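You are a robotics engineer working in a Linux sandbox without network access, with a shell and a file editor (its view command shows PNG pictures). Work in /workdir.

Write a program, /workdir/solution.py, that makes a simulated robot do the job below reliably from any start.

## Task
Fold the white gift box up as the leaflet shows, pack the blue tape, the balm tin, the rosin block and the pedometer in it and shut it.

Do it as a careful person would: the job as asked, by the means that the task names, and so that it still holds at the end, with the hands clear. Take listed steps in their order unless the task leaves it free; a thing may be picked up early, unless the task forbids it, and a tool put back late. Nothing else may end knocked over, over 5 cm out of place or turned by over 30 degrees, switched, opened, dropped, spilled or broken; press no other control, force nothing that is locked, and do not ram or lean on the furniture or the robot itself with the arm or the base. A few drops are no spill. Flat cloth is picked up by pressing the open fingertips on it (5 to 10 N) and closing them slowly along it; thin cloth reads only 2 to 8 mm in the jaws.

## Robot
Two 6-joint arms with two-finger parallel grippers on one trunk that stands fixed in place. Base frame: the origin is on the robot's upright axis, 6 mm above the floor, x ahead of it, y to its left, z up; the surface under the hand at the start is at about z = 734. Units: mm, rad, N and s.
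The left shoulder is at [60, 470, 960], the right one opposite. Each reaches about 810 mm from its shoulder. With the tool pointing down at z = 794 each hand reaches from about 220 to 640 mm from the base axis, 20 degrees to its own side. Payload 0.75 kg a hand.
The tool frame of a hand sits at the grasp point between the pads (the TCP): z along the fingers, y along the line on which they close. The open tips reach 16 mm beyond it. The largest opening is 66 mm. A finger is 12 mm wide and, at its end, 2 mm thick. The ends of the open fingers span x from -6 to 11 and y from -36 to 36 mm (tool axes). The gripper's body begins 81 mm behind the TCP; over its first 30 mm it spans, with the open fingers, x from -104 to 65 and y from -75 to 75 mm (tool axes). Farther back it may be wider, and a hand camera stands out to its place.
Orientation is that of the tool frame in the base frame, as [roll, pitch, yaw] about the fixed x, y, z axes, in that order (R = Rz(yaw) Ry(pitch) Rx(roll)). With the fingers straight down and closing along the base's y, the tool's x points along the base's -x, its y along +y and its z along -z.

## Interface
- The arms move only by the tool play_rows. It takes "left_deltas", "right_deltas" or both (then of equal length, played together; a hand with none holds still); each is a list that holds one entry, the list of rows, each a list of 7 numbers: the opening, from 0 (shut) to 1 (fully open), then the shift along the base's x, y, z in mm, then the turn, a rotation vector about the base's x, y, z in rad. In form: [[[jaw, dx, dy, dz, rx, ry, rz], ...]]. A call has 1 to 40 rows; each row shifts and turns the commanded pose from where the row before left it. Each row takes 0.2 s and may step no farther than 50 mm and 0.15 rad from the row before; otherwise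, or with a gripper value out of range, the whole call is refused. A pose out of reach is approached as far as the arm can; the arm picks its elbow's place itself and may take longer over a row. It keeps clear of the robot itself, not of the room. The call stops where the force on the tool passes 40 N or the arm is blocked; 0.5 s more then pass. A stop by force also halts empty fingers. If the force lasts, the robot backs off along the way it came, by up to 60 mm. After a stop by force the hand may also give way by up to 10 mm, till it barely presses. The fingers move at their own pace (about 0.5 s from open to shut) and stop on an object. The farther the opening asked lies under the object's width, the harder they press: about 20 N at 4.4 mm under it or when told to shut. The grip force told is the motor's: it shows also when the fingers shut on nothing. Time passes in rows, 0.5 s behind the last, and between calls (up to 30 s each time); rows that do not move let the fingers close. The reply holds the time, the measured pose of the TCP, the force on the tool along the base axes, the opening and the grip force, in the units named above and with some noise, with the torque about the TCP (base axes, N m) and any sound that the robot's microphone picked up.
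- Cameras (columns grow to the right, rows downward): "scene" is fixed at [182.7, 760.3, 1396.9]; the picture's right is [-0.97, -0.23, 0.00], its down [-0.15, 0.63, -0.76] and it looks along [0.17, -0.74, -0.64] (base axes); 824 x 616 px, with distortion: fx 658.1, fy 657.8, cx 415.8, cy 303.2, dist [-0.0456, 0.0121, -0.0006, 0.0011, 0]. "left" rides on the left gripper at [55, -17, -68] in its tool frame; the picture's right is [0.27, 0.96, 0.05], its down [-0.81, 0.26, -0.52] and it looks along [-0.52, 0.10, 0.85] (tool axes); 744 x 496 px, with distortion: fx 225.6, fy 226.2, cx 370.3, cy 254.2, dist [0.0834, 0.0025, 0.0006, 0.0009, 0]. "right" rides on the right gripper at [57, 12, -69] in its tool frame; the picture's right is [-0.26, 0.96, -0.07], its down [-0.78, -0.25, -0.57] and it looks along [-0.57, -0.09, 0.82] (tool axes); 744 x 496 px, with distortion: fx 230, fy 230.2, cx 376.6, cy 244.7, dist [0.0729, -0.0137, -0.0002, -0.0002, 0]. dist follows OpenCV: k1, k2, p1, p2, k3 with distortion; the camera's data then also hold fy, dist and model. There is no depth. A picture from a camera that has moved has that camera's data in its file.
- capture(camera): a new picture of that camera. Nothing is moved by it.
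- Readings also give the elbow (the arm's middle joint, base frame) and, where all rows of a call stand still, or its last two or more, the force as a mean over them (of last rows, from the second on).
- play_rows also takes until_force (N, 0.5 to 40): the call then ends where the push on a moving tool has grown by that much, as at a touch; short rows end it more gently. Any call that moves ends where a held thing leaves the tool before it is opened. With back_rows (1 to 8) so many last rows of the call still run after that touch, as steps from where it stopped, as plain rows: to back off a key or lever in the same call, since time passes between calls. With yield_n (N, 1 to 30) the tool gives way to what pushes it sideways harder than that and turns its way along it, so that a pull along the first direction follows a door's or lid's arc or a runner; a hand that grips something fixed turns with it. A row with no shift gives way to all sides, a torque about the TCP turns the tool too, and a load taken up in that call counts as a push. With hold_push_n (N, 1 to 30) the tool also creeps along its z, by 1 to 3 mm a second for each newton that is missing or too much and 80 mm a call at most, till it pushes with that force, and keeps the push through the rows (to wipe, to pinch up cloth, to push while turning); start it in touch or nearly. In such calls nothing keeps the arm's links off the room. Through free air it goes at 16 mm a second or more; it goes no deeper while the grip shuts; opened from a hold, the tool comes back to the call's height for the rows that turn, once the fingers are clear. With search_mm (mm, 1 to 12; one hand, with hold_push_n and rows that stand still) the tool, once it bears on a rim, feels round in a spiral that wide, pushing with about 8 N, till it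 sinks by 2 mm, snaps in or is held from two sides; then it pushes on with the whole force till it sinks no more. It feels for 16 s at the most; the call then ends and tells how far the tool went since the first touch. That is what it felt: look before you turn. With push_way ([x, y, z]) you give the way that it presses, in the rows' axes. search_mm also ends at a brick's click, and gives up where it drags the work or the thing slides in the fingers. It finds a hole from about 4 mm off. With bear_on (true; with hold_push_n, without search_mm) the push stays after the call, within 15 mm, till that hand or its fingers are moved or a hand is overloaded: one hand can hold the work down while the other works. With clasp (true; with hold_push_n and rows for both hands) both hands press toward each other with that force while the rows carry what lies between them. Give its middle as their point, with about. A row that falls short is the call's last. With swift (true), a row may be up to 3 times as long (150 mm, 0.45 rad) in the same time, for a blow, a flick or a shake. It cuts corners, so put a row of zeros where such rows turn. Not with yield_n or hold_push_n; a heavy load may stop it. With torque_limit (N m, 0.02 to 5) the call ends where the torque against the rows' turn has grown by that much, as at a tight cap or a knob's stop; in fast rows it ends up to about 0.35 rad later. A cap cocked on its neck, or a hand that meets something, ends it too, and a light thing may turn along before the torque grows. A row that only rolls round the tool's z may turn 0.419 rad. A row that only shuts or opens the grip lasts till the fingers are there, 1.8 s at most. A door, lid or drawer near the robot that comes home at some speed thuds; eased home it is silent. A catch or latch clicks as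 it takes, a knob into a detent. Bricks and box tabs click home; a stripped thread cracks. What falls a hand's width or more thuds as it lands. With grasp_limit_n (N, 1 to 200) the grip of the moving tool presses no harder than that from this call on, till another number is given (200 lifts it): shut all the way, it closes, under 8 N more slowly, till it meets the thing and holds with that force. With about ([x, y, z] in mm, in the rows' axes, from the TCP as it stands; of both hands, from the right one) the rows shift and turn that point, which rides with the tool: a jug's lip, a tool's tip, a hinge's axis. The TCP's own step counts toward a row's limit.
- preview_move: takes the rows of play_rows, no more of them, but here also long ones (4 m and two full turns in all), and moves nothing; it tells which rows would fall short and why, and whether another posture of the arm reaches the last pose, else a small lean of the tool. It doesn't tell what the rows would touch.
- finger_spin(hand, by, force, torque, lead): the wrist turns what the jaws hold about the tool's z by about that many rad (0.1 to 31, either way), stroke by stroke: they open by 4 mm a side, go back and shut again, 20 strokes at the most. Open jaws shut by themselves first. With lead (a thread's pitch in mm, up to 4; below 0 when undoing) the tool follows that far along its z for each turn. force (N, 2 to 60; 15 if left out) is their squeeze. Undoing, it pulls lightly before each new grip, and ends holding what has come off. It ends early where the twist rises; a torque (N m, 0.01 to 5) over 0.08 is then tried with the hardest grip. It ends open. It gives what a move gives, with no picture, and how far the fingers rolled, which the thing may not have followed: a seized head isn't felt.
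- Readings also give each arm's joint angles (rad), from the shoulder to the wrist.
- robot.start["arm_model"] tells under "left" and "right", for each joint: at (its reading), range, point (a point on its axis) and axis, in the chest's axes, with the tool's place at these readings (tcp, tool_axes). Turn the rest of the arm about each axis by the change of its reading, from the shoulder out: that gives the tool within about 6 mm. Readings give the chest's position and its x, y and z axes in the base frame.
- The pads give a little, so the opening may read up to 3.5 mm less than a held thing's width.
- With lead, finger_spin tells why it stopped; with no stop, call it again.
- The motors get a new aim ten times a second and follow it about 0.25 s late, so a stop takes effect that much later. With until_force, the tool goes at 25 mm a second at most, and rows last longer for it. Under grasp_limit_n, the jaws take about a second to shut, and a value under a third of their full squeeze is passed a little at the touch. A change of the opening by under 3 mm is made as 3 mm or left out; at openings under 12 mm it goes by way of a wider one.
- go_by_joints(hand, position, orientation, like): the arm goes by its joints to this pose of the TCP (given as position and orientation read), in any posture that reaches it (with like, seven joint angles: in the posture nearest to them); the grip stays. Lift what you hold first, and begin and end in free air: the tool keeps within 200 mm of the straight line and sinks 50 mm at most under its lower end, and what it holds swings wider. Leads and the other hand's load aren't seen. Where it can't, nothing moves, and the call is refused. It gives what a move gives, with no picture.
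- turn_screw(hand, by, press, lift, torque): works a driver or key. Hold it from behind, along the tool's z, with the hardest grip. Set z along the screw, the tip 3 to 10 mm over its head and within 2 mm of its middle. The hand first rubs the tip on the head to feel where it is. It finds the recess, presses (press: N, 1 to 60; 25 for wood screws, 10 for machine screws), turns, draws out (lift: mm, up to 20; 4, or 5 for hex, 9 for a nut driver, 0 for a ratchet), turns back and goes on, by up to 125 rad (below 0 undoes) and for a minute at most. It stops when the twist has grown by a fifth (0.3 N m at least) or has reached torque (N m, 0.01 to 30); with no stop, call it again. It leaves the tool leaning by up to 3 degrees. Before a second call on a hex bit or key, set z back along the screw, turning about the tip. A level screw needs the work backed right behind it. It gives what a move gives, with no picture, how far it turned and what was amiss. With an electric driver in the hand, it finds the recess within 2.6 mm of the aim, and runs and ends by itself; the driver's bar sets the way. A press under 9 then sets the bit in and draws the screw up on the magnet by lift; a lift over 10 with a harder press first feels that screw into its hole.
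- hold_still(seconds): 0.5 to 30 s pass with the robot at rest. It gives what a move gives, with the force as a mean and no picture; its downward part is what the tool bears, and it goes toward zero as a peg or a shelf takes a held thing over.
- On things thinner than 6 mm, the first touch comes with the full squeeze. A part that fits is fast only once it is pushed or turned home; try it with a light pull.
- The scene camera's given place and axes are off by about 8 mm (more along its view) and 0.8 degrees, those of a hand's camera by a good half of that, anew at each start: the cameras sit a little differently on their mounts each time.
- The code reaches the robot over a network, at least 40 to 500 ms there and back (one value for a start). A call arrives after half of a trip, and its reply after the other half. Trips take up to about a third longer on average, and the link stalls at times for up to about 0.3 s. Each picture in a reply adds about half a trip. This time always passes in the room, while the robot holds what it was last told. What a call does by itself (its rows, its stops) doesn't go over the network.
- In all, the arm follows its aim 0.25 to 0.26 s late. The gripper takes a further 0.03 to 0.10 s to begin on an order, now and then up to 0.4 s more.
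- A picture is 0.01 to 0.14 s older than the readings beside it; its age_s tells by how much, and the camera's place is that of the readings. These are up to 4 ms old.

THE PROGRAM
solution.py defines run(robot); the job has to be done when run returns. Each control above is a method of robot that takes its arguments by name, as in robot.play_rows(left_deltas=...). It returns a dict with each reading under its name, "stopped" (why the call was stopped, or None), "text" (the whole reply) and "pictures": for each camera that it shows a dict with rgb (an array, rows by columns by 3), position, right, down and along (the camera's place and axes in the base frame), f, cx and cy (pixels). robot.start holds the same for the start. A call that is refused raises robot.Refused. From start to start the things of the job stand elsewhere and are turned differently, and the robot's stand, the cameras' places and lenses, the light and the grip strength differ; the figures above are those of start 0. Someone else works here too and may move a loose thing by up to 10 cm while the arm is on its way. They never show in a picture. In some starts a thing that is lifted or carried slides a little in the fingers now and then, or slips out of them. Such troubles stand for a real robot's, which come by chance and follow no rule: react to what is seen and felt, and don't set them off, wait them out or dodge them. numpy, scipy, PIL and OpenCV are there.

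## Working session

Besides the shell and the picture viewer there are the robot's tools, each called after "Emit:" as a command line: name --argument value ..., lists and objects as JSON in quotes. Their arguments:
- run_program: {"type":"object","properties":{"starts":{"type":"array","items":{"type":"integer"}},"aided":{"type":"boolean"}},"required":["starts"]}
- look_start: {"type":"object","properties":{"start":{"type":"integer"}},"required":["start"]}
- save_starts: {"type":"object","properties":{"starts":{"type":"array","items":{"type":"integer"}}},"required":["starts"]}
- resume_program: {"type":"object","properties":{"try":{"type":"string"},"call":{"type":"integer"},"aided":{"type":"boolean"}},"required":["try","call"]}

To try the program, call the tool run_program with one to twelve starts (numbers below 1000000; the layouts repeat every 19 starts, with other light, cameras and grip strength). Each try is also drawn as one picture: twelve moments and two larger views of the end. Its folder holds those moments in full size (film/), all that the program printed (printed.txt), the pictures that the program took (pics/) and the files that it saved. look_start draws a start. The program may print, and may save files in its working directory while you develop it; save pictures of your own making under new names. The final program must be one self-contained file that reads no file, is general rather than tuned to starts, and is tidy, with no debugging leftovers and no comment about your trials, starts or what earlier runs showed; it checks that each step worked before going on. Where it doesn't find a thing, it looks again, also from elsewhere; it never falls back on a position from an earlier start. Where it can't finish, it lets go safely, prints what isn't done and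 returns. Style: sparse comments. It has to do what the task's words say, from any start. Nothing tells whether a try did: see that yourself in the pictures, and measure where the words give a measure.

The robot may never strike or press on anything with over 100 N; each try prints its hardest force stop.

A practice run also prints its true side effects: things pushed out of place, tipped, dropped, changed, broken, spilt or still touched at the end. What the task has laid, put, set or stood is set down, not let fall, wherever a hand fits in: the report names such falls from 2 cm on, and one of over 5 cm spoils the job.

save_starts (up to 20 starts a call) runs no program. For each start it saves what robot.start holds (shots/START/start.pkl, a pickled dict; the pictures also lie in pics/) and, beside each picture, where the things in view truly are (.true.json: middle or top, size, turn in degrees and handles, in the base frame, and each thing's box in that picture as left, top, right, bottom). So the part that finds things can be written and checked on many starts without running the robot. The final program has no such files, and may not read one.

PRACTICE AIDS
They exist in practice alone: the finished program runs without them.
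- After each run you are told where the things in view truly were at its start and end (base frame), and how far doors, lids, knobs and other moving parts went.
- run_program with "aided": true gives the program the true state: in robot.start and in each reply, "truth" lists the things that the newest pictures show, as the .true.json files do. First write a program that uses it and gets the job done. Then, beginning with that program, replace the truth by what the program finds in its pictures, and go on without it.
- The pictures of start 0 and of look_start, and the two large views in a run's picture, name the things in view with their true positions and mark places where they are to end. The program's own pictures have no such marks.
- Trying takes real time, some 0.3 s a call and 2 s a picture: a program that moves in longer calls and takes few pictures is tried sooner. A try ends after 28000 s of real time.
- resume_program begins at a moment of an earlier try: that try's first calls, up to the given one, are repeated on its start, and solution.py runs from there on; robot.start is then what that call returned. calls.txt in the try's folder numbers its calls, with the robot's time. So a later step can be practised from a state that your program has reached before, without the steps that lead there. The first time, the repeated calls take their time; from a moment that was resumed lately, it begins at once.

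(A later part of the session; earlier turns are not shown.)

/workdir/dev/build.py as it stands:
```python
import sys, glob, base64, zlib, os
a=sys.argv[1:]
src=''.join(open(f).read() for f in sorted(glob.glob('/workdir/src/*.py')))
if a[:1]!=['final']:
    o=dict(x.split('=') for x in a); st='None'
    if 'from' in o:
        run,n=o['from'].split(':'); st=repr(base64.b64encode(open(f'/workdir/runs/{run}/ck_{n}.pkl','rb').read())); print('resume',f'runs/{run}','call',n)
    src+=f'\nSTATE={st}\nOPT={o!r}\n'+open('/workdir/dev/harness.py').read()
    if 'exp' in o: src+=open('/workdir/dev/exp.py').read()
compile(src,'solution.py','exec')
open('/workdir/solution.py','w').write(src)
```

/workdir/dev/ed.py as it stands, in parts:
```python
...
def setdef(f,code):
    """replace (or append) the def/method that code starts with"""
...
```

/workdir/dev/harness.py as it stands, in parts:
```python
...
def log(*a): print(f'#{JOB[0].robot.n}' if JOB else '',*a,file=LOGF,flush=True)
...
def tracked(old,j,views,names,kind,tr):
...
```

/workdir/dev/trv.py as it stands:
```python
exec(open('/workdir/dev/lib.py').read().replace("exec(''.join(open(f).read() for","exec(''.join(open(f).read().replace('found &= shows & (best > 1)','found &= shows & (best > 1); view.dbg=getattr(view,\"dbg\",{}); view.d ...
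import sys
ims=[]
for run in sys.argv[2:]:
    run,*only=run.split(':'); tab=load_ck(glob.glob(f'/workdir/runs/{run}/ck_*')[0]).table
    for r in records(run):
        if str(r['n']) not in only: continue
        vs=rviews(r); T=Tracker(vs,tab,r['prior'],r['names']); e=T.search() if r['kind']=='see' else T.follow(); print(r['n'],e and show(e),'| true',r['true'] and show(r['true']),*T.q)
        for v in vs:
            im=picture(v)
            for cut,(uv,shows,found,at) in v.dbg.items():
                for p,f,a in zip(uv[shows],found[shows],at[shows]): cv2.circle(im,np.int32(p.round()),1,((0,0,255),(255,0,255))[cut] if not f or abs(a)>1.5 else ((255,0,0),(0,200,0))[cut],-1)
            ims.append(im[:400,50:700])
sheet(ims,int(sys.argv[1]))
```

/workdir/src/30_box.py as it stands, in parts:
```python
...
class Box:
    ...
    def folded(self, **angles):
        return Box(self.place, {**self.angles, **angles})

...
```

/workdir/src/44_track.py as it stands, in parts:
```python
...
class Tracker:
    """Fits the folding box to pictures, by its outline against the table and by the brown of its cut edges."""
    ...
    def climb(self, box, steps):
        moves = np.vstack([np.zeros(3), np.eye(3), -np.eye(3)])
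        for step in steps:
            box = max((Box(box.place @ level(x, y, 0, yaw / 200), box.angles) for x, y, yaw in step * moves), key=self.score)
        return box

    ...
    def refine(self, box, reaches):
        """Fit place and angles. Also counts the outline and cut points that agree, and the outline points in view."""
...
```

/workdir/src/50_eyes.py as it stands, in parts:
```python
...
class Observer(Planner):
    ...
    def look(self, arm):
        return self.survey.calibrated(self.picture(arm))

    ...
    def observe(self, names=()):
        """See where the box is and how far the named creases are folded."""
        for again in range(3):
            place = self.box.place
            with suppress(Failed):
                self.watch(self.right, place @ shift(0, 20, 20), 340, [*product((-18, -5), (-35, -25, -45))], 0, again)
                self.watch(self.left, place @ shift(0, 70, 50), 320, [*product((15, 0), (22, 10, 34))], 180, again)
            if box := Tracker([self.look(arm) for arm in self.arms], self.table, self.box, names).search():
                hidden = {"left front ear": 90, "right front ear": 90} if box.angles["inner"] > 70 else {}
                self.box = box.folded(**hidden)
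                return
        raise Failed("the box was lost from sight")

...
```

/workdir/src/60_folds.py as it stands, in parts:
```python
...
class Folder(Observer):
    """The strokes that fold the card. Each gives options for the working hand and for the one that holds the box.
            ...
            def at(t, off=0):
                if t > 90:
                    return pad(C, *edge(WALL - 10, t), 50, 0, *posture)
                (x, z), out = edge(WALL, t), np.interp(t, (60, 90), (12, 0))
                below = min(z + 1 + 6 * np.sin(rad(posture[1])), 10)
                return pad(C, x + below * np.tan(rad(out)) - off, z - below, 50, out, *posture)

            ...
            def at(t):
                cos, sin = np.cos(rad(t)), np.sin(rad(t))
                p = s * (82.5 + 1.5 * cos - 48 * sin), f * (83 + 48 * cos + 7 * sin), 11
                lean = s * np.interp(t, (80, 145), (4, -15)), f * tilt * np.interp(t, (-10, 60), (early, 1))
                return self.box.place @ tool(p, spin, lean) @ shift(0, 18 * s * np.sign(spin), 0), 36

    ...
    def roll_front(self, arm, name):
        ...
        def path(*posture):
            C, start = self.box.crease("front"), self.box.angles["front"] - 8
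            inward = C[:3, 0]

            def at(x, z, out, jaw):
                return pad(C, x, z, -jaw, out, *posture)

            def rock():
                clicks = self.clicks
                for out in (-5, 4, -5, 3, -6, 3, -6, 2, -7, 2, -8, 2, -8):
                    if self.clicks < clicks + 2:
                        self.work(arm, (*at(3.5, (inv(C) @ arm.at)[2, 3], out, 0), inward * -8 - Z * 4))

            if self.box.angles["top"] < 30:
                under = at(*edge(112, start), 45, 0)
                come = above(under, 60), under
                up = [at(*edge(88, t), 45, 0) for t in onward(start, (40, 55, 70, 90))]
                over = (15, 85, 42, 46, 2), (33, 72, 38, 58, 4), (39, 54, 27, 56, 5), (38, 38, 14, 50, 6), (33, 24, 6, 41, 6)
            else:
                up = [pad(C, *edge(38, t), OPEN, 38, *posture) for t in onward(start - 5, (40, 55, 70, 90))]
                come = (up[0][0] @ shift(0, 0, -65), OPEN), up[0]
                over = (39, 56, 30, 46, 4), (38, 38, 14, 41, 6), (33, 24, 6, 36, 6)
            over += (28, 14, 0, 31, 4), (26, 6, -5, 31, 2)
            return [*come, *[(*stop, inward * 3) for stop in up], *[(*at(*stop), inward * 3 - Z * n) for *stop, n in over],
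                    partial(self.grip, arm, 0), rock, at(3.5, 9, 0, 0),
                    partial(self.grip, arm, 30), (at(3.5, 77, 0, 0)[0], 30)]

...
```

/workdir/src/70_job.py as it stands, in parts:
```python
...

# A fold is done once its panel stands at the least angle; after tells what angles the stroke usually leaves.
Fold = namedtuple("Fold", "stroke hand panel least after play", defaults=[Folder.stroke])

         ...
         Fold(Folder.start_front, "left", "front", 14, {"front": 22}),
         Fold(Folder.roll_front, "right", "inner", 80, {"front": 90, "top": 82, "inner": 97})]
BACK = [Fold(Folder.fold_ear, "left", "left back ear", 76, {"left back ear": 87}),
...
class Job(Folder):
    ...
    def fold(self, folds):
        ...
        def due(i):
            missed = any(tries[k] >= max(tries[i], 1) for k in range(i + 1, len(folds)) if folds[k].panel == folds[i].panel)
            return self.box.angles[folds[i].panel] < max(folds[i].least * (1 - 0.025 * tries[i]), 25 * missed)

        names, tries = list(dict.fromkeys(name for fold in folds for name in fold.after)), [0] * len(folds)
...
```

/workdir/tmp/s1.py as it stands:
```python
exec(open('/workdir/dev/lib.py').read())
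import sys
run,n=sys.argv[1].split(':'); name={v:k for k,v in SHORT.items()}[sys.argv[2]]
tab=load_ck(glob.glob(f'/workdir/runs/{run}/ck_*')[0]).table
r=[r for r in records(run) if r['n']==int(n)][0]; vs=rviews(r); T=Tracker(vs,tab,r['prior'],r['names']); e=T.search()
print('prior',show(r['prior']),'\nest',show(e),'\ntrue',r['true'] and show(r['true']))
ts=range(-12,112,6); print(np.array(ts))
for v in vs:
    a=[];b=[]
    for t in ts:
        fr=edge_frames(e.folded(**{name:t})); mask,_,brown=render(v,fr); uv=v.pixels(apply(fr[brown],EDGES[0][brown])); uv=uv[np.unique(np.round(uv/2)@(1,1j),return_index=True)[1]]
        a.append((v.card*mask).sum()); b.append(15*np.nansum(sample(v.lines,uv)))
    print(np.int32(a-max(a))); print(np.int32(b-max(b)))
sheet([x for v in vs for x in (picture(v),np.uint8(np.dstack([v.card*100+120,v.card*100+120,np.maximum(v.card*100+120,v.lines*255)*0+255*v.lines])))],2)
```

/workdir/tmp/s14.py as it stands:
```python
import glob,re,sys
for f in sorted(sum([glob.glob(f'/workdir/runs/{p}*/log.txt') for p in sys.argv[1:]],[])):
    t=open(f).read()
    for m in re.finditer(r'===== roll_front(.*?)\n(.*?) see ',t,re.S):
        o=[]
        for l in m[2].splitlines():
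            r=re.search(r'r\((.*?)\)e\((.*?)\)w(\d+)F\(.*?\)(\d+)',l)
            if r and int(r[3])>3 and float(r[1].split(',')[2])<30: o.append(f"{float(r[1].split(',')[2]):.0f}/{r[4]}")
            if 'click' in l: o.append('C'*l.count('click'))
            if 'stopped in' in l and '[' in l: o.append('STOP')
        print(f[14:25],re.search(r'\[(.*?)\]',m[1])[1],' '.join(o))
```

```bash
cd /workdir && cat dev/trk.py && cat dev/p dev/ed.py && cat dev/harness.py
```

```text
exec(open('/workdir/dev/lib.py').read())
import sys,time
kind=sys.argv[1]; tol=float(sys.argv[2]); E=[]
for run in sys.argv[3:]:
    run,*only=run.split(':'); tab=load_ck(glob.glob(f'/workdir/runs/{run}/ck_*')[0]).table
    for r in records(run):
        if r['kind']!=kind or (only and str(r['n']) not in only): continue
        vs=rviews(r); t0=time.process_time(); T=Tracker(vs,tab,r['prior'],r['names']); e=T.search() if kind=='see' else T.follow(); t0=time.process_time()-t0; tb=r['true'] or r['est']
        if not e or not tb: print(run,r['n'],'LOST',getattr(T,'q','')); continue
        d=np.r_[apply(inv(tb.place),e.place[:3,3])[:2],deg(heading(e.place)-heading(tb.place))]; E.append(np.r_[d,t0])
        a=' '.join(f'{s}{tb.angles[n]:.0f}{e.angles[n]-tb.angles[n]:+.0f}' for n,s in SHORT.items() if abs(e.angles[n]-tb.angles[n])>tol*2 and s not in 'TI' and kind=='see')
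        if a or abs(d*(1,1,3)).max()>tol or only: print(run[9:],r['n'],d,a,*getattr(T,'q',''))
        if only:
            for v in vs:
                im=picture(v,1.5); wire(im,v,tb,(0,0,255),1.5); wire(im,v,e,(255,0,0),1.5); globals().setdefault('ims',[]).append(im[:500,150:966])
print(len(E),'mean',np.mean(E,0),'sd',np.std(E,0))
if 'ims' in globals(): sheet(ims,2)
#!/usr/bin/env bash
cd /workdir/dev && (echo "from ed import *"; cat) | python3 -
def sub(f,*pairs):
    f='/workdir/'+f; s=open(f).read()
    for a,b in zip(pairs[::2],pairs[1::2]):
        assert s.count(a)==1,(f,a,s.count(a)); s=s.replace(a,b)
    open(f,'w').write(s)
import re
def setdef(f,code):
    """replace (or append) the def/method that code starts with"""
    f='/workdir/'+f; s=open(f).read(); code=code.strip('\n')
    ind=re.match(r' *',code).group()
    for part in re.split(r'\n+(?=%sdef )'%ind,code):
        name=re.match(r' *def (\w+)',part).group(1); sep='\n\n' if ind else '\n\n\n'
        m=re.search(r'^%sdef %s\(.*?(?=^ {0,%d}\S|\Z)'%(ind,name,len(ind)),s,re.S|re.M)
        s=s[:m.start()]+part+sep+s[m.end():] if m else s.rstrip('\n')+sep+part+'\n\n'
    open(f,'w').write(s)
def deldef(f,*names):
    f='/workdir/'+f; s=open(f).read()
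    for name in names:
        ind=re.search(r'^( *)def %s\('%name,s,re.M).group(1)
        m=re.search(r'^%sdef %s\(.*?(?=^ {0,%d}\S|\Z)'%(ind,name,len(ind)),s,re.S|re.M); s=s[:m.start()]+s[m.end():]
    open(f,'w').write(s)

import pickle, base64, zlib, io, traceback, time, sys
np.set_printoptions(precision=1,suppress=True,linewidth=200)
SHORT={'left side':'Ls','right side':'Rs','left front ear':'Lf','right front ear':'Rf','left back ear':'Lb','right back ear':'Rb','front':'F','top':'T','inner':'I','back':'B','lid':'lid','left wing':'Lw','right wing':'Rw','flap':'flap'}
LONG={'front wall':'front','wall top':'top','inner wall':'inner','back wall':'back','left lid wing':'left wing','right lid wing':'right wing','lid flap':'flap','':'floor'}
MOCK='MOCK' in globals(); JOB=[]; DATA=[]; BRIEF=[]; LOGF=open('log.txt','w')
f0=lambda v:','.join(f'{x:.0f}' for x in v)
def log(*a): print(f'#{JOB[0].robot.n}' if JOB else '',*a,file=LOGF,flush=True)
def brief(s): BRIEF.append(s); log('>>',s)
def xyyaw(T): return f0([*T[:2,3],deg(heading(T))])
def show(b): return f'({xyyaw(b.place)}) '+' '.join(f'{s}={b.angles[n]:.0f}' for n,s in SHORT.items() if abs(b.angles[n])>1.5)
class Spy:
    def __init__(s,robot): s.r=robot; s.start=robot.start; s.Refused=robot.Refused; s.n=0; s.keys=set(robot.start)|{'taken'}; s.truth={}; s.raw=None
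    def __getattr__(s,k):
        f=getattr(s.r,k)
        def g(**kw):
            s.n+=1
            try: r=f(**kw)
            except s.Refused as e: s.n-=1; log('   ',k,'refused',str(e)[:100]); raise
            if k=='capture': s.truth.update({t['name']:t for t in r.get('truth',[])}); s.raw=r['pictures'][kw['camera']]
            else: s.truth={}
            if k=='play_rows':
                j=JOB[0]; o=''
                for a in j.arms:
                    a.read(r)
                    if a.busy and j.box:
                        R=j.box.place; p=apply(inv(R),a.at[:3,3])
                        o+=f" {a.name[0]}({f0(p[:2])},{p[2]:.1f})e({f0(p-apply(inv(R),a.target[:3,3]))})w{a.width:.0f}F({f0(a.push@R[:3,:3])}){norm(r[a.name+'_wrist_force']):.0f}"
                if o: log('      ',o)
            for l in r['text'].splitlines():
                if k!='capture' and l.split(':')[0] not in s.keys and 'allow a turn' not in l and 'stops so far' not in l and '_mean ' not in l: log('   [',l[:150],']')
            return r
        return g
class Pk(pickle.Pickler):
    def persistent_id(s,o):
        if isinstance(o,Spy): return 'spy'
        if isinstance(o,type) and o.__module__==Spy.__module__: return o.__name__
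def true_box(job,names=()):
    """true box in the true frame"""
    spy=job.robot
    for more in (0,1):
        b=Box(np.eye(4),getattr(job,'tb',job.box).angles); got=[]; seen=set()
        for t in spy.truth.values():
            n=LONG.get(t['name'][15:],t['name'][15:])
            if t['name'].startswith('white gift box') and n in PANELS: b.angles[n]=t.get('now',0); seen.add(n); got+=[(n,t['centre'])]*(n not in ('lid','flap','left wing','right wing'))
        if more or (len(got)>3 and set(names)<=seen): break
        spy.capture(camera='scene')
    if len(got)<3: return None
    def mid(n):
        o=np.array(PANELS[n][3]); return np.r_[(o.min(0)+o.max(0))/2,0]-Y*1.5*(n=='inner')
    P=np.array([apply(b.frame(n),mid(n)) for n,_ in got]); Q=np.array([c for _,c in got]); p,q=P-P.mean(0),Q-Q.mean(0)
    R=rot(Z*np.arctan2(np.cross(p,q)[:,2].sum(),(p*q)[:,:2].sum())); b.place=pose(R,Q.mean(0)-R@P.mean(0)); b.place[2,3]=job.box.place[2,3]
    b.seen=seen; job.tb=b; return b
def wrap(cls,name):
    def deco(f):
        old=getattr(cls,name); setattr(cls,name,lambda *a,**k:f(old,*a,**k))
    return deco
AIDED=lambda j:'truth' in j.robot.start or bool(j.robot.truth)
@wrap(Observer,'picture')
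def _(old,j,arm=None):
    v=old(j,arm); v.raw={**j.robot.raw,'rgb':int(np.asarray(j.robot.raw['rgb']).sum())}; return v
@wrap(View,'calibrate')
def _(old,v,*a): v.cal=a; old(v,*a)
def tracked(old,j,views,names,kind,tr):
    if MOCK: return j.box
    t0=time.process_time(); est=None if OPT.get('truth')=='only' else old(); t0=time.process_time()-t0
    tb=true_box(j,names) if AIDED(j) else None
    if tb:
        if getattr(j,'regauge',True): j.gauge=j.box.place@inv(tb.place); j.regauge=False; log('gauge',j.box.place[:2,3]-tb.place[:2,3],deg(heading(j.gauge)).round(1))
        tb=Box(j.gauge@tb.place,{n:tb.angles[n] if n in tb.seen else (est or j.box).angles[n] for n in PANELS})
    DATA.append(dict(n=j.robot.n,kind=kind,prior=Box(j.box.place,j.box.angles).__dict__,names=list(names),true=tb and tb.__dict__.copy(),est=est and est.__dict__.copy(),views=[(v.raw,v.cal) for v in views]))
    o=f'{kind} '+(show(tb or est) if tb or est else 'LOST')
    if tb and 'only'!=OPT.get('truth'):
        o+=' | LOST' if not est else f' | err {est.place[:2,3]-tb.place[:2,3]} {deg(heading(est.place)-heading(tb.place)):.1f} '+' '.join(f'{s}{est.angles[n]-tb.angles[n]:+.0f}' for n,s in SHORT.items() if abs(est.angles[n]-tb.angles[n])>2.5)
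    log(o,'q',*getattr(tr,'q',''))
    return (tb or est or j.box) if OPT.get('truth') else est
@wrap(Tracker,'refine')
def _(old,t,*a):
    r=old(t,*a); t.q=r[1:]; return r
@wrap(Tracker,'search')
def _(old,t): return tracked(lambda:old(t),JOB[0],t.views,t.names,'see',t)
@wrap(Tracker,'follow')
def _(old,t): return tracked(lambda:old(t),JOB[0],t.views,(),'  glance',t)
if MOCK: Tracker.__init__=lambda t,v,tab,prior,names=():t.__dict__.update(views=v,names=names)
@wrap(Observer,'touch')
def _(old,j,arm):
    v=old(j,arm); j.regauge=True; log('calibrated',arm.name,j.survey.sound,abs(j.survey.misses).max().round(1),len(j.survey.sightings),arm.offset*1000,arm.mount[3:],f'z {j.survey.z:.1f} rms {np.sqrt(np.mean(j.survey.misses**2)):.2f}',np.array(j.survey.places)); return v
def why(j,os,cost):
    s=f'cost {cost:.2f}'
    for o in os:
        m=np.minimum(o.q-o.arm.limits[:,0],o.arm.limits[:,1]-o.q).min(0)
        s+=f' | {o.arm.name[0]} j{m.argmin()} {m.min():.2f} room {j.room(o.balls):.0f} '+str([a for a in o.path.args if not isinstance(a,np.ndarray)]).replace(' ','')
    return s+(f' | apart {clearance(os[0].balls,os[1].balls):.0f}' if len(os)>1 else '')
@wrap(Planner,'choose')
def _(old,j,*lists,limit=4):
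    os,cost=j.weigh(*lists); name=os[0].path.func.__qualname__.split('.')[1]
    if name!='watch' or cost>1.5: log('=====',name,why(j,os,cost))
    if name not in ('watch','touch'): BRIEF.append(name.split('_')[0][:5]+(f'({cost:.1f})' if cost>1.5 else ''))
    if cost>limit: raise Failed('no room')
    return os
@wrap(Job,'station')
def _(old,j,*a):
    t0=time.process_time(); r=old(j,*a); brief(f'[{xyyaw(r[0])} c{r[1]:.1f}]'); log(f'{time.process_time()-t0:.0f}s'); return r
@wrap(Planner,'let_go')
def _(old,j):
    e=sys.exc_info()[1]; brief(f'!#{j.robot.n} {str(e)[:75]}!'); log(' > '.join(f'{t.name}' for t in traceback.extract_tb(e.__traceback__))); old(j)
@wrap(Job,'observe')
def _(old,j,*a):
    if sys._getframe(2).f_code.co_name in ('fold','pack','shut'): checkpoint(j)
    old(j,*a)
@wrap(Good,'find')
def _(old,g,views,z):
    ok=old(g,views,z); t=JOB[0].robot.truth.get(g.name); log('   ',g.name,len(views),ok and xyyaw(g.place)+f' h{g.place[2,3]-z:.0f}',t and f0([*t['centre'],t['yaw'],t['tilt']])); return ok
Good.__getstate__=lambda g:{**g.__dict__,'view':None}
@wrap(Observer,'find_tray')
def _(old,j):
    old(j); t=j.robot.truth.get('gift goods tray'); log('tray',xyyaw(j.tray),t and f0([*t['centre'],t['yaw']]))
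def checkpoint(job):
    if MOCK: return
    with open(f'ck_{job.robot.n}.pkl','wb') as f:
        b=io.BytesIO(); Pk(b).dump((job,job.robot.n)); f.write(zlib.compress(b.getvalue()))
Table.__getstate__=lambda t:{**t.__dict__,'to_edge':t.to_edge.round().astype('f4'),'to_things':np.minimum(t.to_things,80).round().astype('f4')}
def run(robot):
    spy=Spy(robot)
    if STATE:
        class Up(pickle.Unpickler):
            def persistent_load(s,k): return spy if k=='spy' else globals()[k]
        job,spy.n=Up(io.BytesIO(zlib.decompress(base64.b64decode(STATE)))).load()
    else: job=Job(spy); job.stage='find_blank'
    JOB.append(job); stages=list(Job.STAGES)
    try:
        if 'exp' in OPT: globals()[OPT['exp']](job)
        for job.stage in stages[stages.index(job.stage):stages.index(OPT.get('to',stages[-1]))+1]:
            log('########',job.stage); getattr(job,job.stage)()
        for a in job.arms: job.park(a)
        brief('DONE')
    except Exception as e:
        brief(f'FAIL #{spy.n} '+'>'.join(f'{t.name}:{t.lineno}' for t in traceback.extract_tb(e.__traceback__)[1:] if t.name not in ('_','<lambda>'))+' '+repr(e)[:100])
    print(' '.join(BRIEF)[-900:]); pickle.dump(DATA,open('data.pkl','wb'))
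```

```bash
cd /workdir && dev/p <<'E'
setdef('src/44_track.py','''
    def sweep(self, box):
        """Try creases that follow each other together, then each named crease alone at all its angles."""
        trials = [[{first: a, **dict.fromkeys(rest, b)} for a, b in product(range(0, 91, 10), repeat=2)]
                  for first, *rest in (("back", "lid"), ("front", "top", "inner")) if first in self.names]
        trials += [[{"top": t, name: t} if name == "inner" else {name: t}
                    for t in range({"ear": -60, "flap": -30}.get(name.split()[-1], 0), 112, 3)]
                   for name in self.names if name != "top"]
        for changes in trials:
            box = max((box.folded(**change) for change in [{}, *changes]), key=self.score)
        return box
''')
E
grep -n -A12 "def sweep" src/44_track.py | head -14; ls -la runs/079_start71/data.pkl; cat dev/lib.py | head -40; time python3 dev/trk.py see 3 079_start71:398,403,408,418,422,426 079_start66:411,412,413,414,415,416
```

```text
63:    def sweep(self, box):
64-        """Try creases that follow each other together, then each named crease alone at all its angles."""
65-        trials = [[{first: a, **dict.fromkeys(rest, b)} for a, b in product(range(0, 91, 10), repeat=2)]
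66-                  for first, *rest in (("back", "lid"), ("front", "top", "inner")) if first in self.names]
67-        trials += [[{"top": t, name: t} if name == "inner" else {name: t}
68-                    for t in range({"ear": -60, "flap": -30}.get(name.split()[-1], 0), 112, 3)]
69-                   for name in self.names if name != "top"]
70-        for changes in trials:
71-            box = max((box.folded(**change) for change in [{}, *changes]), key=self.score)
72-        return box
73-
74-    def search(self):
75-        for steps in ((8, 8, 4, 4, 4, 2, 2, 2), np.repeat((32, 16, 8, 4, 2), 5)):
-rw-r--r-- 1 agent agent 801436 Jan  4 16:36 runs/079_start71/data.pkl
import glob, pickle, numpy as np
exec(''.join(open(f).read() for f in sorted(glob.glob('/workdir/src/*.py'))))
np.set_printoptions(precision=1,suppress=True,linewidth=200)
def start(s): return pickle.load(open(f'/workdir/shots/{s}/start.pkl','rb'))
import json
def truth(s):
    tr={}
    for f in glob.glob(f'/workdir/shots/{s}/pics/*.true.json'):
        for t in json.load(open(f))['things']: tr[t['name']]=t
    tr.setdefault('gift goods tray',dict(centre=[503,-223,tr['white gift box']['centre'][2]+4],yaw=0))
    return tr
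def views(run):
    d=pickle.load(open(f'/workdir/runs/{run}/views.pkl','rb')); o=[]
    for v in d['views']:
        w=View.__new__(View); w.__dict__.update(v); w.rgb=cv2.imdecode(v['rgb'],1).astype(np.float32); w.red=w.rgb[...,0]; o.append(w)
    return d['box'],o
def calibrated(run):
    B,vs=views(run); col={}
    for v in vs:
        a,b=(v.at(v.rgb,apply(B,BLANK[0]+BLANK[2]*o)) for o in (-8,12)); lit=(a[:,0]>1.15*b[:,0])&(b[:,1]>70)
        col.setdefault(v.name,[]).extend(zip(a[lit],b[lit]))
    for v in vs: p=np.array(col[v.name]); v.calibrate(v.camera,*np.median(p/p[...,1:2],0))
    return B,vs
def drawmap(t,extra=()):
    im=np.zeros((*t.SIZE,3),np.uint8); im[t.to_edge>0]=(90,160,90); im[t.to_things<0]=(220,220,220)
    px=lambda P:np.int32((P[:,:2]-t.CORNER)/t.CELL)[:,::-1].copy()
    if t.tray is not None: cv2.polylines(im,[px(apply(t.tray,rim(TRAY,12,0)[0]))],True,(0,255,255))
    for P in extra: cv2.polylines(im,[px(P)],True,(0,0,255))
    return im[::-1,::-1]
OUT=np.insert(np.array(HALF_OUTLINE),2,0,1); OUT=np.vstack([OUT,OUT[::-1]*(-1,1,1)])
import io, zlib, os
def load_ck(f):
    class Up(pickle.Unpickler):
        def persistent_load(s,k): return None if k=='spy' else globals()[k]
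    j=Up(io.BytesIO(zlib.decompress(open(f,'rb').read()))).load()[0]; return j
def table_of(s):
    fs=[f for f in glob.glob('/workdir/runs/*/ck_[0-9]*.pkl') if int(f.split('start')[1].split('/')[0])%19==s%19]
    if fs: return load_ck(max(fs)).table
    if os.path.exists(f'/workdir/runs/060_start{s}'): B,vs=calibrated(f'060_start{s}'); return Table(vs,B)
    tr=truth(s); t=Table.__new__(Table); t.z=tr['white gift box']['centre'][2]-1.5; at=lambda n:level(*tr[n]['centre'][:2],t.z,rad(tr[n]['yaw']))
0 mean nan sd nan
numpy/_core/fromnumeric.py:3860: RuntimeWarning: Mean of empty slice.
  return _methods._mean(a, axis=axis, dtype=dtype,
numpy/_core/_methods.py:144: RuntimeWarning: invalid value encountered in scalar divide
  ret = ret.dtype.type(ret / rcount)
numpy/_core/_methods.py:222: RuntimeWarning: Degrees of freedom <= 0 for slice
  ret = _var(a, axis=axis, dtype=dtype, out=out, ddof=ddof,
numpy/_core/_methods.py:180: RuntimeWarning: invalid value encountered in divide
  arrmean = um.true_divide(arrmean, div, out=arrmean,
numpy/_core/_methods.py:214: RuntimeWarning: invalid value encountered in scalar divide
  ret = ret.dtype.type(ret / rcount)

real	0m0.495s
user	0m0.512s
sys	0m0.085s
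```

```bash
cd /workdir && sed -n 222,257p runs/079_start66/log.txt | cut -c1-200; grep -n -A22 "row 4 (left hand): the force on the tool p!" runs/079_start70/log.txt | cut -c1-200
```

```text
#400 >> !#400 a move was cut short (stopped in row 4 (left hand): the force on the tool p!
#400 trial > fold > stroke > perform > grip > play > send
#401         l(2,56,4.6)e(-0,-0,-0)w0F(0,3,2)10 r(-0,-198,82.2)e(-0,-2,-1)w0F(-1,-1,0)13
#402         l(3,57,68.5)e(1,1,-5)w0F(-1,2,7)9 r(-0,-198,82.3)e(-0,-2,-1)w0F(-1,-0,0)14
#404         r(1,-199,82.4)e(1,-1,0)w0F(1,2,-1)4
#405         r(1,-200,85.6)e(0,-1,-2)w0F(-1,-1,1)12
#411 see (350,101,8) Ls=88 Rs=87 Lf=86 Rf=85 Lb=-18 Rb=-11 F=51 T=52 I=57 | LOST q 176 155 297
#416 see (350,101,8) Ls=88 Rs=86 Lf=86 Rf=85 Lb=-18 Rb=-11 F=51 T=52 I=57 | err [3.6 3.7] 0.3 Lf-40 Rf-24 T+5 q 592 212 636
#416 ===== fold_ear cost 0.05 | r j1 0.14 room 66 [-90,25,0] | l j4 0.38 room 73 [(0,40),0,(20,-50)] | apart 30
#418   glance (350,101,8) Ls=88 Rs=86 Lf=86 Rf=85 Lb=-18 Rb=-11 F=51 T=52 I=57 | err [2.9 3.7] 0.3 Lf-40 Rf-24 T+4 q 261 98 276
#419         l(0,34,13.2)e(-1,-1,-0)w0F(2,4,1)6
#420         l(1,34,3.2)e(-0,-0,-0)w0F(-0,1,-18)22
#421         l(1,35,3.2)e(-0,0,-0)w0F(0,1,-19)23
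#422         l(1,35,3.2)e(-1,0,-0)w0F(0,1,-19)23
#423   glance (350,101,9) Ls=88 Rs=86 Lf=86 Rf=85 Lb=-18 Rb=-11 F=51 T=52 I=57 | err [2.7 3. ] 0.1 Lf-40 Rf-24 T+4 q 67 11 73
#424         l(1,35,3.2)e(-1,0,-0)w0F(0,1,-19)22 r(-42,-129,20.6)e(1,-0,0)w36F(0,0,-0)6
#425         l(-0,41,4.8)e(-2,5,1)w0F(-1,-11,-27)8 r(-8,-90,2.0)e(28,-43,-5)w36F(-39,21,12)9
#425    [ stopped in row 27 (left hand): the force on the tool passed its limit at 40 N (the readings are from after the stop); the commanded pose is now the me ]
#426         l(-0,40,4.8)e(0,-0,-0)w0F(-0,0,0)8 r(-46,-131,63.0)e(-2,-2,-4)w36F(-2,-0,4)9
#426 >> !#426 a move was cut short (stopped in row 27 (left hand): the force on the tool !
#426 trial > fold > stroke > perform > work > move > play > send
#427         l(2,39,5.2)e(2,-1,0)w0F(-0,3,2)6 r(-46,-131,63.1)e(-2,-2,-4)w36F(-1,-0,4)9
#428         l(2,39,68.2)e(0,0,-5)w0F(-0,2,7)9 r(-46,-131,63.1)e(-2,-2,-4)w36F(-1,-0,4)8
#430         r(-47,-132,59.2)e(-1,-1,-4)w48F(-1,-2,4)6
#431         r(-49,-134,70.5)e(-3,-1,-3)w48F(-0,-0,2)9
#436 see (347,127,7) Ls=88 Rs=85 Lf=87 Rf=85 Lb=-18 Rb=-11 F=51 T=52 I=57 | err [4.2 3. ] 0.2 Lf+16 Rf+12 T+3 q 385 186 404
#436 ===== holds cost 2.75 | l j2 0.19 room 52 [(0,280),0,(0,0)] | r j1 0.07 room 71 [(0,-30),45,(20,0)] | apart 122
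#436 ===== holds cost 1.44 | l j1 0.41 room 71 [(0,-20),45,(20,-50)]
#439   glance (347,127,7) Ls=88 Rs=85 Lf=87 Rf=85 Lb=-18 Rb=-11 F=51 T=52 I=57 | err [4.7 3. ] 0.2 Lf+16 Rf+12 T+3 q 76 30 88
#440         l(-2,-21,12.2)e(-0,0,-0)w0F(-1,-2,-0)12
#441         l(-2,-21,1.6)e(-0,1,-1)w0F(-0,-0,-9)12
#442         l(30,-72,1.6)e(3,-1,-1)w0F(-0,-3,-7)21
#443         l(27,-73,2.9)e(-0,-1,1)w0F(0,-1,-1)7
#444         l(27,-71,59.5)e(-1,0,-3)w0F(-1,-0,2)8
#449 see (380,83,9) Ls=88 Rs=85 Lf=86 Rf=85 Lb=-18 Rb=-11 F=50 T=52 I=57 | err [4.2 3.2] 0.3 Lf+16 Rf+12 T+3 q 537 193 555
#449 ===== roll_front cost 0.33 | r j1 0.10 room 74 [-90,12] | l j4 0.41 room 73 [(0,60),0,(20,-50)] | apart 21
233:#418 >> !#418 a move was cut short (stopped in row 4 (left hand): the force on the tool p!
234-#418 trial > fold > stroke > perform > grip > play > send
235-#419         l(-1,56,4.8)e(0,-0,0)w0F(-0,-0,-0)3 r(-3,-198,77.0)e(-3,-2,-5)w0F(4,5,2)10
236-#420         l(-2,57,68.8)e(-1,1,-5)w0F(-1,4,7)9 r(-3,-198,77.0)e(-3,-2,-5)w0F(4,5,2)10
237-#422         r(-6,-199,69.8)e(-3,-1,-7)w0F(-2,-2,7)4
238-#423         r(-7,-200,69.0)e(-1,-1,-6)w0F(-2,-3,5)15
239-#429 see (384,84,14) Ls=90 Rs=89 Lf=90 Rf=90 Lb=-18 Rb=-11 F=90 T=70 I=108 | err [ 2.2 -0.8] 0.1 Lf-4 Rf-5 F+22 T-69 I-107 q 620 174 734
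240-#429 ===== roll_front cost 0.37 | r j1 0.10 room 81 [-90,12] | l j4 0.41 room 73 [(0,60),0,(20,-50)] | apart 24
241-#431   glance (384,84,14) Ls=90 Rs=89 Lf=90 Rf=90 Lb=-19 Rb=-11 F=90 T=70 I=108 | err [ 2.5 -1. ] 0.2 Lf-3 Rf-5 F+22 T-69 I-107 q 305 63 354
242-#432         l(0,54,13.8)e(-1,-1,1)w0F(1,1,-1)12
243-#433         l(-0,55,3.2)e(-1,0,-0)w0F(0,-0,-19)24
244-#434         l(-0,55,3.1)e(-1,0,-0)w0F(0,-0,-19)24
245-#435   glance (383,85,14) Ls=90 Rs=89 Lf=90 Rf=90 Lb=-19 Rb=-11 F=90 T=70 I=108 | err [ 2.6 -0.9] 0.1 Lf-4 Rf-5 F+22 T-69 I-107 q 116 52 158
246-#436         l(0,54,3.1)e(-1,0,-0)w0F(0,-0,-19)24 r(-1,-63,116.8)e(-1,-2,-0)w0F(1,3,-1)7
247-#437         l(0,54,3.1)e(-1,0,-0)w0F(0,-0,-19)25 r(-0,-61,117.3)e(-0,-0,0)w0F(-0,1,-0)17
248-#438         l(0,54,3.1)e(-1,1,-0)w0F(0,-0,-19)25 r(-0,-73,7.9)e(-0,3,1)w31F(-1,1,-1)28
249-#439         l(1,56,2.9)e(-1,3,-0)w0F(-1,-4,-21)25 r(3,-81,7.9)e(3,-5,1)w9F(-2,5,-2)23
250-#440         l(-4,53,3.2)e(-6,-0,-0)w0F(2,2,-18)23 r(-7,-85,8.3)e(-7,-2,0)w9F(4,-7,-6)37
251-#441         l(-4,53,3.2)e(-6,-1,-0)w0F(2,3,-18)21 r(-8,-84,7.7)e(-8,-1,-1)w8F(4,-6,-7)32
252-#442         l(-5,53,3.2)e(-6,-0,-0)w0F(2,3,-18)22 r(-9,-85,7.0)e(-9,-2,-1)w9F(5,-8,-6)18
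253-#443         l(-4,53,3.1)e(-6,-0,-0)w0F(2,3,-18)21 r(-9,-85,7.1)e(-9,-1,0)w8F(6,-4,-9)28
254-#444         l(-4,53,3.1)e(-6,-0,-0)w0F(2,2,-18)22 r(-9,-85,6.5)e(-9,-2,-1)w9F(7,-9,-6)20
255-#444    [ heard: click, click ]
```

```bash
cd /workdir && time python3 dev/trk.py see 3 079_start71:398:403:408:418:422:426 079_start66:411:416:436 079_start70:429; python3 tmp/s14.py 06 070 072 | grep -v CC | cut -c1-150
```

```text
079_start71 398 LOST (225, 125, 469)
079_start71 403 LOST (334, 151, 598)
71 408 [1.8 0.4 0.1]  544 176 563
079_start71 418 LOST (377, 163, 527)
079_start71 422 LOST (489, 204, 657)
71 426 [ 2.  -0.1  0.2] F51+19 506 183 566
66 411 [ 4.4 19.2  0.1] Lf86-15 Rf85-78 Lb-18-17 Rb-11+13 F51-26 288 169 380
66 416 [4.1 3.6 0.2] Lf86+15 Rf85+11 589 226 620
66 436 [4.5 2.4 0.2] Lf87+16 Rf85+12 385 186 404
70 429 [ 1.8 -1.   0.1]  730 177 781
6 mean [3.1 4.1 0.2 1.7] sd [1.2 6.9 0.1 0.6]
068_start20 -90,12 12/20 12/14 12/29 11/29 11/12 10/26 10/12 10/13 9/15
068_start32 -90,0 STOP
068_start32 -90,0 STOP
068_start32 -90,12 8/24 7/25
068_start32 -90,12 7/26 6/21
070_start34 -90,12 STOP
072_start49 -90,0 15/14 STOP 13/32 13/33 23/29 15/30 22/31 14/30 23/30 14/29 23/29 14/30 23/30 14/29 20/30 24/8
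072_start49 -90,0 STOP
072_start49 -90,0 STOP
072_start49 -90,0 STOP
real	0m38.914s
user	0m37.612s
sys	0m0.620s
```

```bash
cd /workdir && dev/p <<'E'
setdef('src/44_track.py','''
    def search(self):
        for steps in ((8, 8, 4, 4, 4, 2, 2, 2), np.repeat((32, 16, 8, 4, 2), 5)):
            box = max(self.sweep(self.climb(self.prior, steps)), self.climb(self.sweep(self.prior), steps), key=self.score)
            box, outline, _, expected = self.refine(self.sweep(self.climb(box, steps)), (6, 4, 3))
            if outline >= max(150, 0.8 * (expected - 20)):
                return box
''')
E
time python3 dev/trk.py see 3 079_start71:398:403:408:418:422:426 079_start66:411:416:436 079_start70:429
```

```text
71 398 [1.3 0.6 0.2] Lf85+10 Rf84+9 521 184 537
71 403 [ 1.5 -0.1  0.2] Lf85+10 Rf84+10 687 234 721
71 408 [1.8 0.4 0.1]  544 176 563
079_start71 418 LOST (377, 163, 527)
079_start71 422 LOST (489, 204, 657)
71 426 [ 2.  -0.1  0.2] F51+19 506 183 566
66 411 [ 4.6 -6.2  0.2] Lf86-28 Rf85-21 Rb-11+6 F51+9 368 168 463
66 416 [4.1 3.6 0.2] Lf86+15 Rf85+11 589 226 620
66 436 [4.5 2.4 0.2] Lf87+16 Rf85+12 385 186 404
70 429 [ 1.8 -1.3  0.1]  740 174 795
8 mean [ 2.7 -0.1  0.2  2.5] sd [1.3 2.7 0.1 0.8]
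real	0m24.011s
user	0m24.113s
sys	0m0.096s
```

```bash
cd /workdir && cat > tmp/s18.py <<'E'
import glob,re,sys,numpy as np
R=[]
for f in sorted(sum([glob.glob(f'/workdir/runs/{p}*/log.txt') for p in sys.argv[1:]],[])):
    if '079_start71' in f: continue
    st=''
    for l in open(f):
        if '########' in l: st=l.split()[-1]
        m=re.search(r'#(\d+) see (.*) \| (.*) q (\d+) (\d+) (\d+)',l)
        if m:
            r=int(m[4])/(int(m[6])-20); R.append(r)
            big=[x for x in re.findall(r'([A-Za-z]+)([+-]\d+)',m[3]) if abs(int(x[1]))>14 and x[0] not in('T','I')]
            if r<0.86 or (big and f[14:17]=='079'): print(f[14:25],m[1],st,f'{r:.2f}',m[3][:70])
print(len(R),np.percentile(R,[1,3,5,10,25,50]))
E
python3 tmp/s18.py 072 079
```

```text
072_start44 476 fold_back 0.85 err [ 3.7 -0.5] 0.1 
072_start50 751 shut 0.61 LOST
072_start50 755 shut 0.85 err [ 0.7 -0.8] 0.1 I-3 lid-5 flap-115
079_start60 589 fold_lid 1.01 err [1.2 3.8] 0.6 flap+19
079_start60 602 fold_lid 1.01 err [1.6 3.3] 0.7 flap+19
079_start62 103 make_room 0.82 err [ 0.3 -2.7] 0.5 
079_start64 81 make_room 0.86 err [3.4 0.2] 0.2 
079_start66 100 make_room 0.82 err [ 4.9 -1.7] 0.8 
079_start66 411 fold_front 0.64 LOST
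079_start66 416 fold_front 0.96 err [3.6 3.7] 0.3 Lf-40 Rf-24 T+5
079_start66 436 fold_front 1.00 err [4.2 3. ] 0.2 Lf+16 Rf+12 T+3
079_start66 449 fold_front 1.00 err [4.2 3.2] 0.3 Lf+16 Rf+12 T+3
079_start66 823 shut 0.82 err [3.7 3.8] 0.1 Lb-4 T+4 I-4 lid-5 flap-125
079_start70 429 fold_front 0.87 err [ 2.2 -0.8] 0.1 Lf-4 Rf-5 F+22 T-69 I-107
079_start74 541 fold_lid 0.95 err [3.3 0.7] 0.2 I-3 flap+19
749 [0.86150103 0.88559812 0.89618161 0.91065299 0.93548387 0.96389892]
```

```bash
cd /workdir && dev/p <<'E'
sub('src/44_track.py','    def search(self):\n','    def search(self, share):\n        """The box as it stands, if that share of its outline agrees with the pictures."""\n','max(150, 0.8 * (expected - 20))','max(150, share * (expected - 20))')
sub('src/50_eyes.py','''            if box := Tracker([self.look(arm) for arm in self.arms], self.table, self.box, names).search():
                hidden = {"left front ear": 90, "right front ear": 90} if box.angles["inner"] > 70 else {}
''','''            tracker = Tracker([self.look(arm) for arm in self.arms], self.table, self.box, names)
            if box := tracker.search(0.86 - 0.04 * again):
                hidden = {"left front ear": 88, "right front ear": 88} if box.angles["inner"] > 30 else {}
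''')
sub('src/70_job.py','''# A fold is done once its panel stands at the least angle; after tells what angles the stroke usually leaves.
Fold = namedtuple("Fold", "stroke hand panel least after play", defaults=[Folder.stroke])''',
'''# A fold is done once its panel stands at the least angle and its tabs have clicked.
# After tells what angles the stroke usually leaves.
Fold = namedtuple("Fold", "stroke hand panel least after play tabs", defaults=[Folder.stroke, 0])''',
'''"inner": 97})]''','''"inner": 97}, tabs=2)]''',
'''            return self.box.angles[folds[i].panel] < max(folds[i].least * (1 - 0.025 * tries[i]), 25 * missed)
''','''            least = max(folds[i].least * (1 - 0.025 * tries[i]), 25 * missed)
            return self.box.angles[folds[i].panel] < least or self.clicks < folds[i].tabs
''')
sub('src/60_folds.py','''                    partial(self.grip, arm, 0), rock, at(3.5, 9, 0, 0),
                    partial(self.grip, arm, 30), (at(3.5, 77, 0, 0)[0], 30)]''',
'''                    partial(self.grip, arm, 0, grasp_limit_n=150), rock, at(3.5, 9, 0, 0),
                    partial(self.grip, arm, 30, grasp_limit_n=200), (at(3.5, 77, 0, 0)[0], 30)]''')
sub('dev/harness.py',"def _(old,t): return tracked(lambda:old(t),JOB[0],t.views,t.names,'see',t)","def _(old,t,*a): return tracked(lambda:old(t,*a),JOB[0],t.views,t.names,'see',t)")
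sub('dev/trk.py','T.search()','T.search(0.82)')
E
grep -n "search()" dev/*.py tmp/*.py | head; ls runs/079_start7[01] runs/079_start66 | grep -E "ck_[34]|:" | tr '\n' ' '; python3 dev/build.py from=079_start71:369 to=fold_front
```

```text
dev/trv.py:8:        vs=rviews(r); T=Tracker(vs,tab,r['prior'],r['names']); e=T.search() if r['kind']=='see' else T.follow(); print(r['n'],e and show(e),'| true',r['true'] and show(r['true']),*T.q)
tmp/s1.py:5:r=[r for r in records(run) if r['n']==int(n)][0]; vs=rviews(r); T=Tracker(vs,tab,r['prior'],r['names']); e=T.search()
runs/079_start66: ck_316.pkl ck_334.pkl ck_356.pkl ck_381.pkl ck_406.pkl ck_432.pkl ck_470.pkl ck_488.pkl runs/079_start70: ck_309.pkl ck_330.pkl ck_372.pkl ck_398.pkl ck_424.pkl ck_450.pkl ck_468.pkl ck_489.pkl runs/079_start71: ck_302.pkl ck_320.pkl ck_342.pkl ck_369.pkl ck_393.pkl ck_480.pkl resume runs/079_start71 call 369
```

Emit:
resume_program --try "runs/079_start71" --call 369 --aided true

```text
start 71: the program ran to its end; ended at 1060 s after 36 calls; force stops 0; side effects: none; picture: runs/080_start71/film.png
truly, at the start (base frame, mm): white gift box middle [406.0, 88.0, 743.0], turned 27.0 degrees; blue tape middle [366.0, -247.0, 756.0], turned -18.0 degrees; white gift box inside top [406.0, 89.0, 745.0], turned 27.0 degrees; balm tin middle [431.0, -277.0, 756.0], turned 97.0 degrees; rosin block middle [359.0, -170.0, 756.0], turned 177.0 degrees; pedometer middle [447.0, -179.0, 755.0], turned 75.0 degrees; gift goods tray middle [404.0, -224.0, 747.0], turned 1.0 degrees; white gift box left side middle [312.0, 40.0, 743.0], turned to 0.0 degrees (shut 90.0, open 0.0); white gift box left back ear middle [263.0, 139.0, 743.0], turned to 0.0 degrees (shut 90.0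, open 0.0); white gift box back wall middle [357.0, 187.0, 743.0], turned to -0.0 degrees (shut 90.0, open 0.0); white gift box left front ear middle [363.0, -60.0, 743.0], turned to -0.0 degrees (shut 90.0, open 0.0); white gift box front wall middle [456.0, -11.0, 743.0], turned to -0.0 degrees (shut 90.0, open 0.0); white gift box wall top middle [469.0, -36.0, 743.0], turned to -0.0 degrees (shut 90.0, open 0.0); white gift box inner wall middle [481.0, -60.0, 743.0], turned to 0.0 degrees (shut 90.0, open 0.0); white gift box right side middle [501.0, 135.0, 743.0], turned to 0.0 degrees (shut 90.0, open 0.0); white gift box right back ear middle [451.0, 234.0, 743.0], turned to 0.0 degrees (shut 90.0, open 0.0)
truly, at the end (base frame, mm): white gift box middle [370.0, 89.0, 743.0], turned 9.0 degrees; blue tape middle [366.0, -247.0, 756.0], turned -18.0 degrees; white gift box inside top [369.0, 91.0, 745.0], turned 9.0 degrees; balm tin middle [431.0, -277.0, 756.0], turned 97.0 degrees; rosin block middle [359.0, -170.0, 756.0], turned 177.0 degrees; pedometer middle [447.0, -179.0, 755.0], turned 75.0 degrees; white gift box lid middle [337.0, 303.0, 743.0], turned to -0.0 degrees (shut 90.0, open 0.0); white gift box left back ear middle [266.0, 184.0, 767.0], turned to -13.9 degrees (shut 90.0, open 0.0); white gift box right back ear middle [438.0, 211.0, 767.0], turned to -9.4 degrees (shut 90.0, open 0.0); white gift box left lid wing middle [242.0, 292.0, 744.0], turned to 1.2 degrees (shut 90.0, open 0.0); gift goods tray middle [404.0, -224.0, 747.0], turned 1.0 degrees; white gift box right lid wing middle [431.0, 321.0, 744.0], turned to 1.3 degrees (shut 90.0, open 0.0); white gift box lid flap middle [322.0, 403.0, 743.0], turned to 0.0 degrees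 (shut 90.0, open 0.0); white gift box back wall middle [353.0, 199.0, 743.0], turned to 0.0 degrees (shut 90.0, open 0.0); white gift box left side middle [289.0, 77.0, 767.0], turned to 90.0 degrees (shut 90.0, open 0.0); white gift box right side middle [450.0, 102.0, 767.0], turned to 89.7 degrees (shut 90.0, open 0.0)
truly, parts that move: white gift box left side turns from 90 (shut) to 0 (open) degrees: 0 at the start, 0 to 147 on the way, 90 at the end; white gift box left back ear turns from 90 (shut) to 0 (open) degrees: 0 at the start, -29.1 to 0.6 on the way, -13.9 at the end; white gift box back wall turns from 90 (shut) to 0 (open) degrees: -0 at the start, -1.7 to 8.2 on the way, 0 at the end; white gift box left front ear turns from 90 (shut) to 0 (open) degrees: -0 at the start, -29.2 to 138.7 on the way, 89.6 at the end; white gift box front wall turns from 90 (shut) to 0 (open) degrees: -0 at the start, -0 to 90.5 on the way, 89.5 at the end; white gift box wall top turns from 90 (shut) to 0 (open) degrees: -0 at the start, -0.1 to 97.4 on the way, 80 at the end; white gift box inner wall turns from 90 (shut) to 0 (open) degrees: 0 at the start, 0 to 110.2 on the way, 99 at the end; white gift box right side turns from 90 (shut) to 0 (open) degrees: 0 at the start, 0 to 144.2 on the way, 89.7 at the end
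roll DONE
```

```bash
cd /workdir && sed -i 's/T.search()/T.search(0.82)/' dev/trv.py tmp/s1.py; cut -c1-200 runs/080_start71/log.txt | tail -24; tail -22 runs/080_start71/calls.txt | cut -c1-100
```

```text
#375 ===== roll_front cost 0.74 | r j1 0.14 room 39 [-90,12] | l j4 0.41 room 73 [(0,60),0,(20,-50)] | apart 21
#377   glance (368,87,8) Ls=85 Rs=86 Lf=80 Rf=84 Lb=-14 Rb=-9 F=22 | err [1. 1.] 0.0  q 223 130 275
#378         l(1,55,13.6)e(-1,1,0)w0F(-0,1,0)7
#379         l(0,57,3.3)e(-2,2,0)w0F(-0,-2,-20)23
#380         l(0,57,3.3)e(-2,2,0)w0F(0,-1,-20)22
#381   glance (368,87,8) Ls=85 Rs=86 Lf=80 Rf=84 Lb=-14 Rb=-9 F=22 | err [2.2 1.9] 0.1  q 122 50 126
#382         l(-1,57,3.3)e(-2,2,0)w0F(0,-2,-20)22 r(-1,-196,33.5)e(-0,0,-0)w0F(0,-0,-0)12
#383         l(-1,58,3.1)e(-1,4,-0)w0F(-0,-4,-22)28 r(-2,-95,87.4)e(-2,-19,80)w0F(-59,173,-162)15
#384         l(-1,58,3.2)e(-2,4,-0)w0F(-0,-4,-22)5 r(1,-73,13.5)e(1,3,6)w30F(1,2,-5)16
#384    [ stopped in row 28 (right hand): the held thing left the tool; the commanded pose is now the measured one ]
#386         l(-1,58,3.3)e(-2,4,0)w0F(-0,-4,-22)20 r(1,-73,11.5)e(1,3,4)w29F(1,2,-5)12
#387         l(-1,59,3.3)e(-1,5,0)w0F(-1,-5,-23)17 r(3,-79,11.8)e(3,-3,4)w13F(-2,5,-5)27
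#388         l(-5,57,3.4)e(-5,3,0)w0F(1,-0,-20)13 r(-6,-86,11.5)e(-6,-3,-0)w9F(5,-5,-7)29
#389         l(-5,56,3.4)e(-6,2,0)w0F(1,-0,-20)14 r(-7,-87,11.1)e(-7,-4,-0)w8F(6,-3,-9)31
#390         l(-6,56,3.3)e(-6,2,0)w0F(1,0,-20)14 r(-9,-89,10.3)e(-9,-5,-1)w9F(6,-5,-7)17
#391         l(-6,56,3.3)e(-6,2,0)w0F(1,0,-20)15 r(-9,-88,10.4)e(-9,-5,0)w8F(6,-3,-9)26
#392         l(-6,56,3.3)e(-6,2,0)w0F(1,0,-20)14 r(-9,-88,9.4)e(-9,-5,-1)w9F(6,-6,-6)19
#392    [ heard: click, click ]
#393         l(-4,58,3.3)e(-5,4,0)w0F(0,-3,-21)18 r(-2,-86,9.5)e(-2,-3,0)w8F(3,2,-2)16
#394         l(-4,58,3.4)e(-5,4,0)w0F(0,-3,-22)17 r(-0,-84,9.5)e(-0,-1,-0)w30F(0,0,0)22
#395         l(-4,58,3.4)e(-5,4,0)w0F(0,-3,-22)17 r(-1,-85,75.8)e(-1,-2,-1)w30F(-0,1,0)8
#397         l(3,50,71.8)e(3,-4,9)w0F(1,-3,-10)9
#403 see (367,86,8) Ls=90 Rs=90 Lf=90 Rf=90 Lb=-14 Rb=-9 F=90 T=80 I=99 | err [1.7 1.3] 0.1 Lf-8 Rf-4 q 483 153 513
#405 >> DONE
384 1016.8 s play_rows
385 1017.6 s go_by_joints
386 1018.9 s play_rows
387 1020.8 s play_rows
388 1022.4 s play_rows
389 1023.9 s play_rows
390 1025.3 s play_rows
391 1026.7 s play_rows
392 1028.2 s play_rows
393 1029.6 s play_rows
394 1031.1 s play_rows
395 1035.3 s play_rows
396 1036.2 s go_by_joints
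397 1038.2 s play_rows
398 1039.0 s go_by_joints
399 1041.5 s play_rows
400 1047.0 s play_rows
401 1047.1 s capture
402 1047.3 s capture
403 1050.1 s capture
404 1056.4 s play_rows
405 1059.5 s play_rows
```

```bash
cd /workdir && grep -E "^(45[7-9]|46[01]) " runs/079_start66/calls.txt; python3 dev/build.py from=079_start66:381 to=fold_front
```

```text
457 1347.6 s play_rows
458 1354.9 s play_rows
459 1357.1 s play_rows
460 1359.0 s play_rows
461 1360.6 s play_rows
resume runs/079_start66 call 381
```

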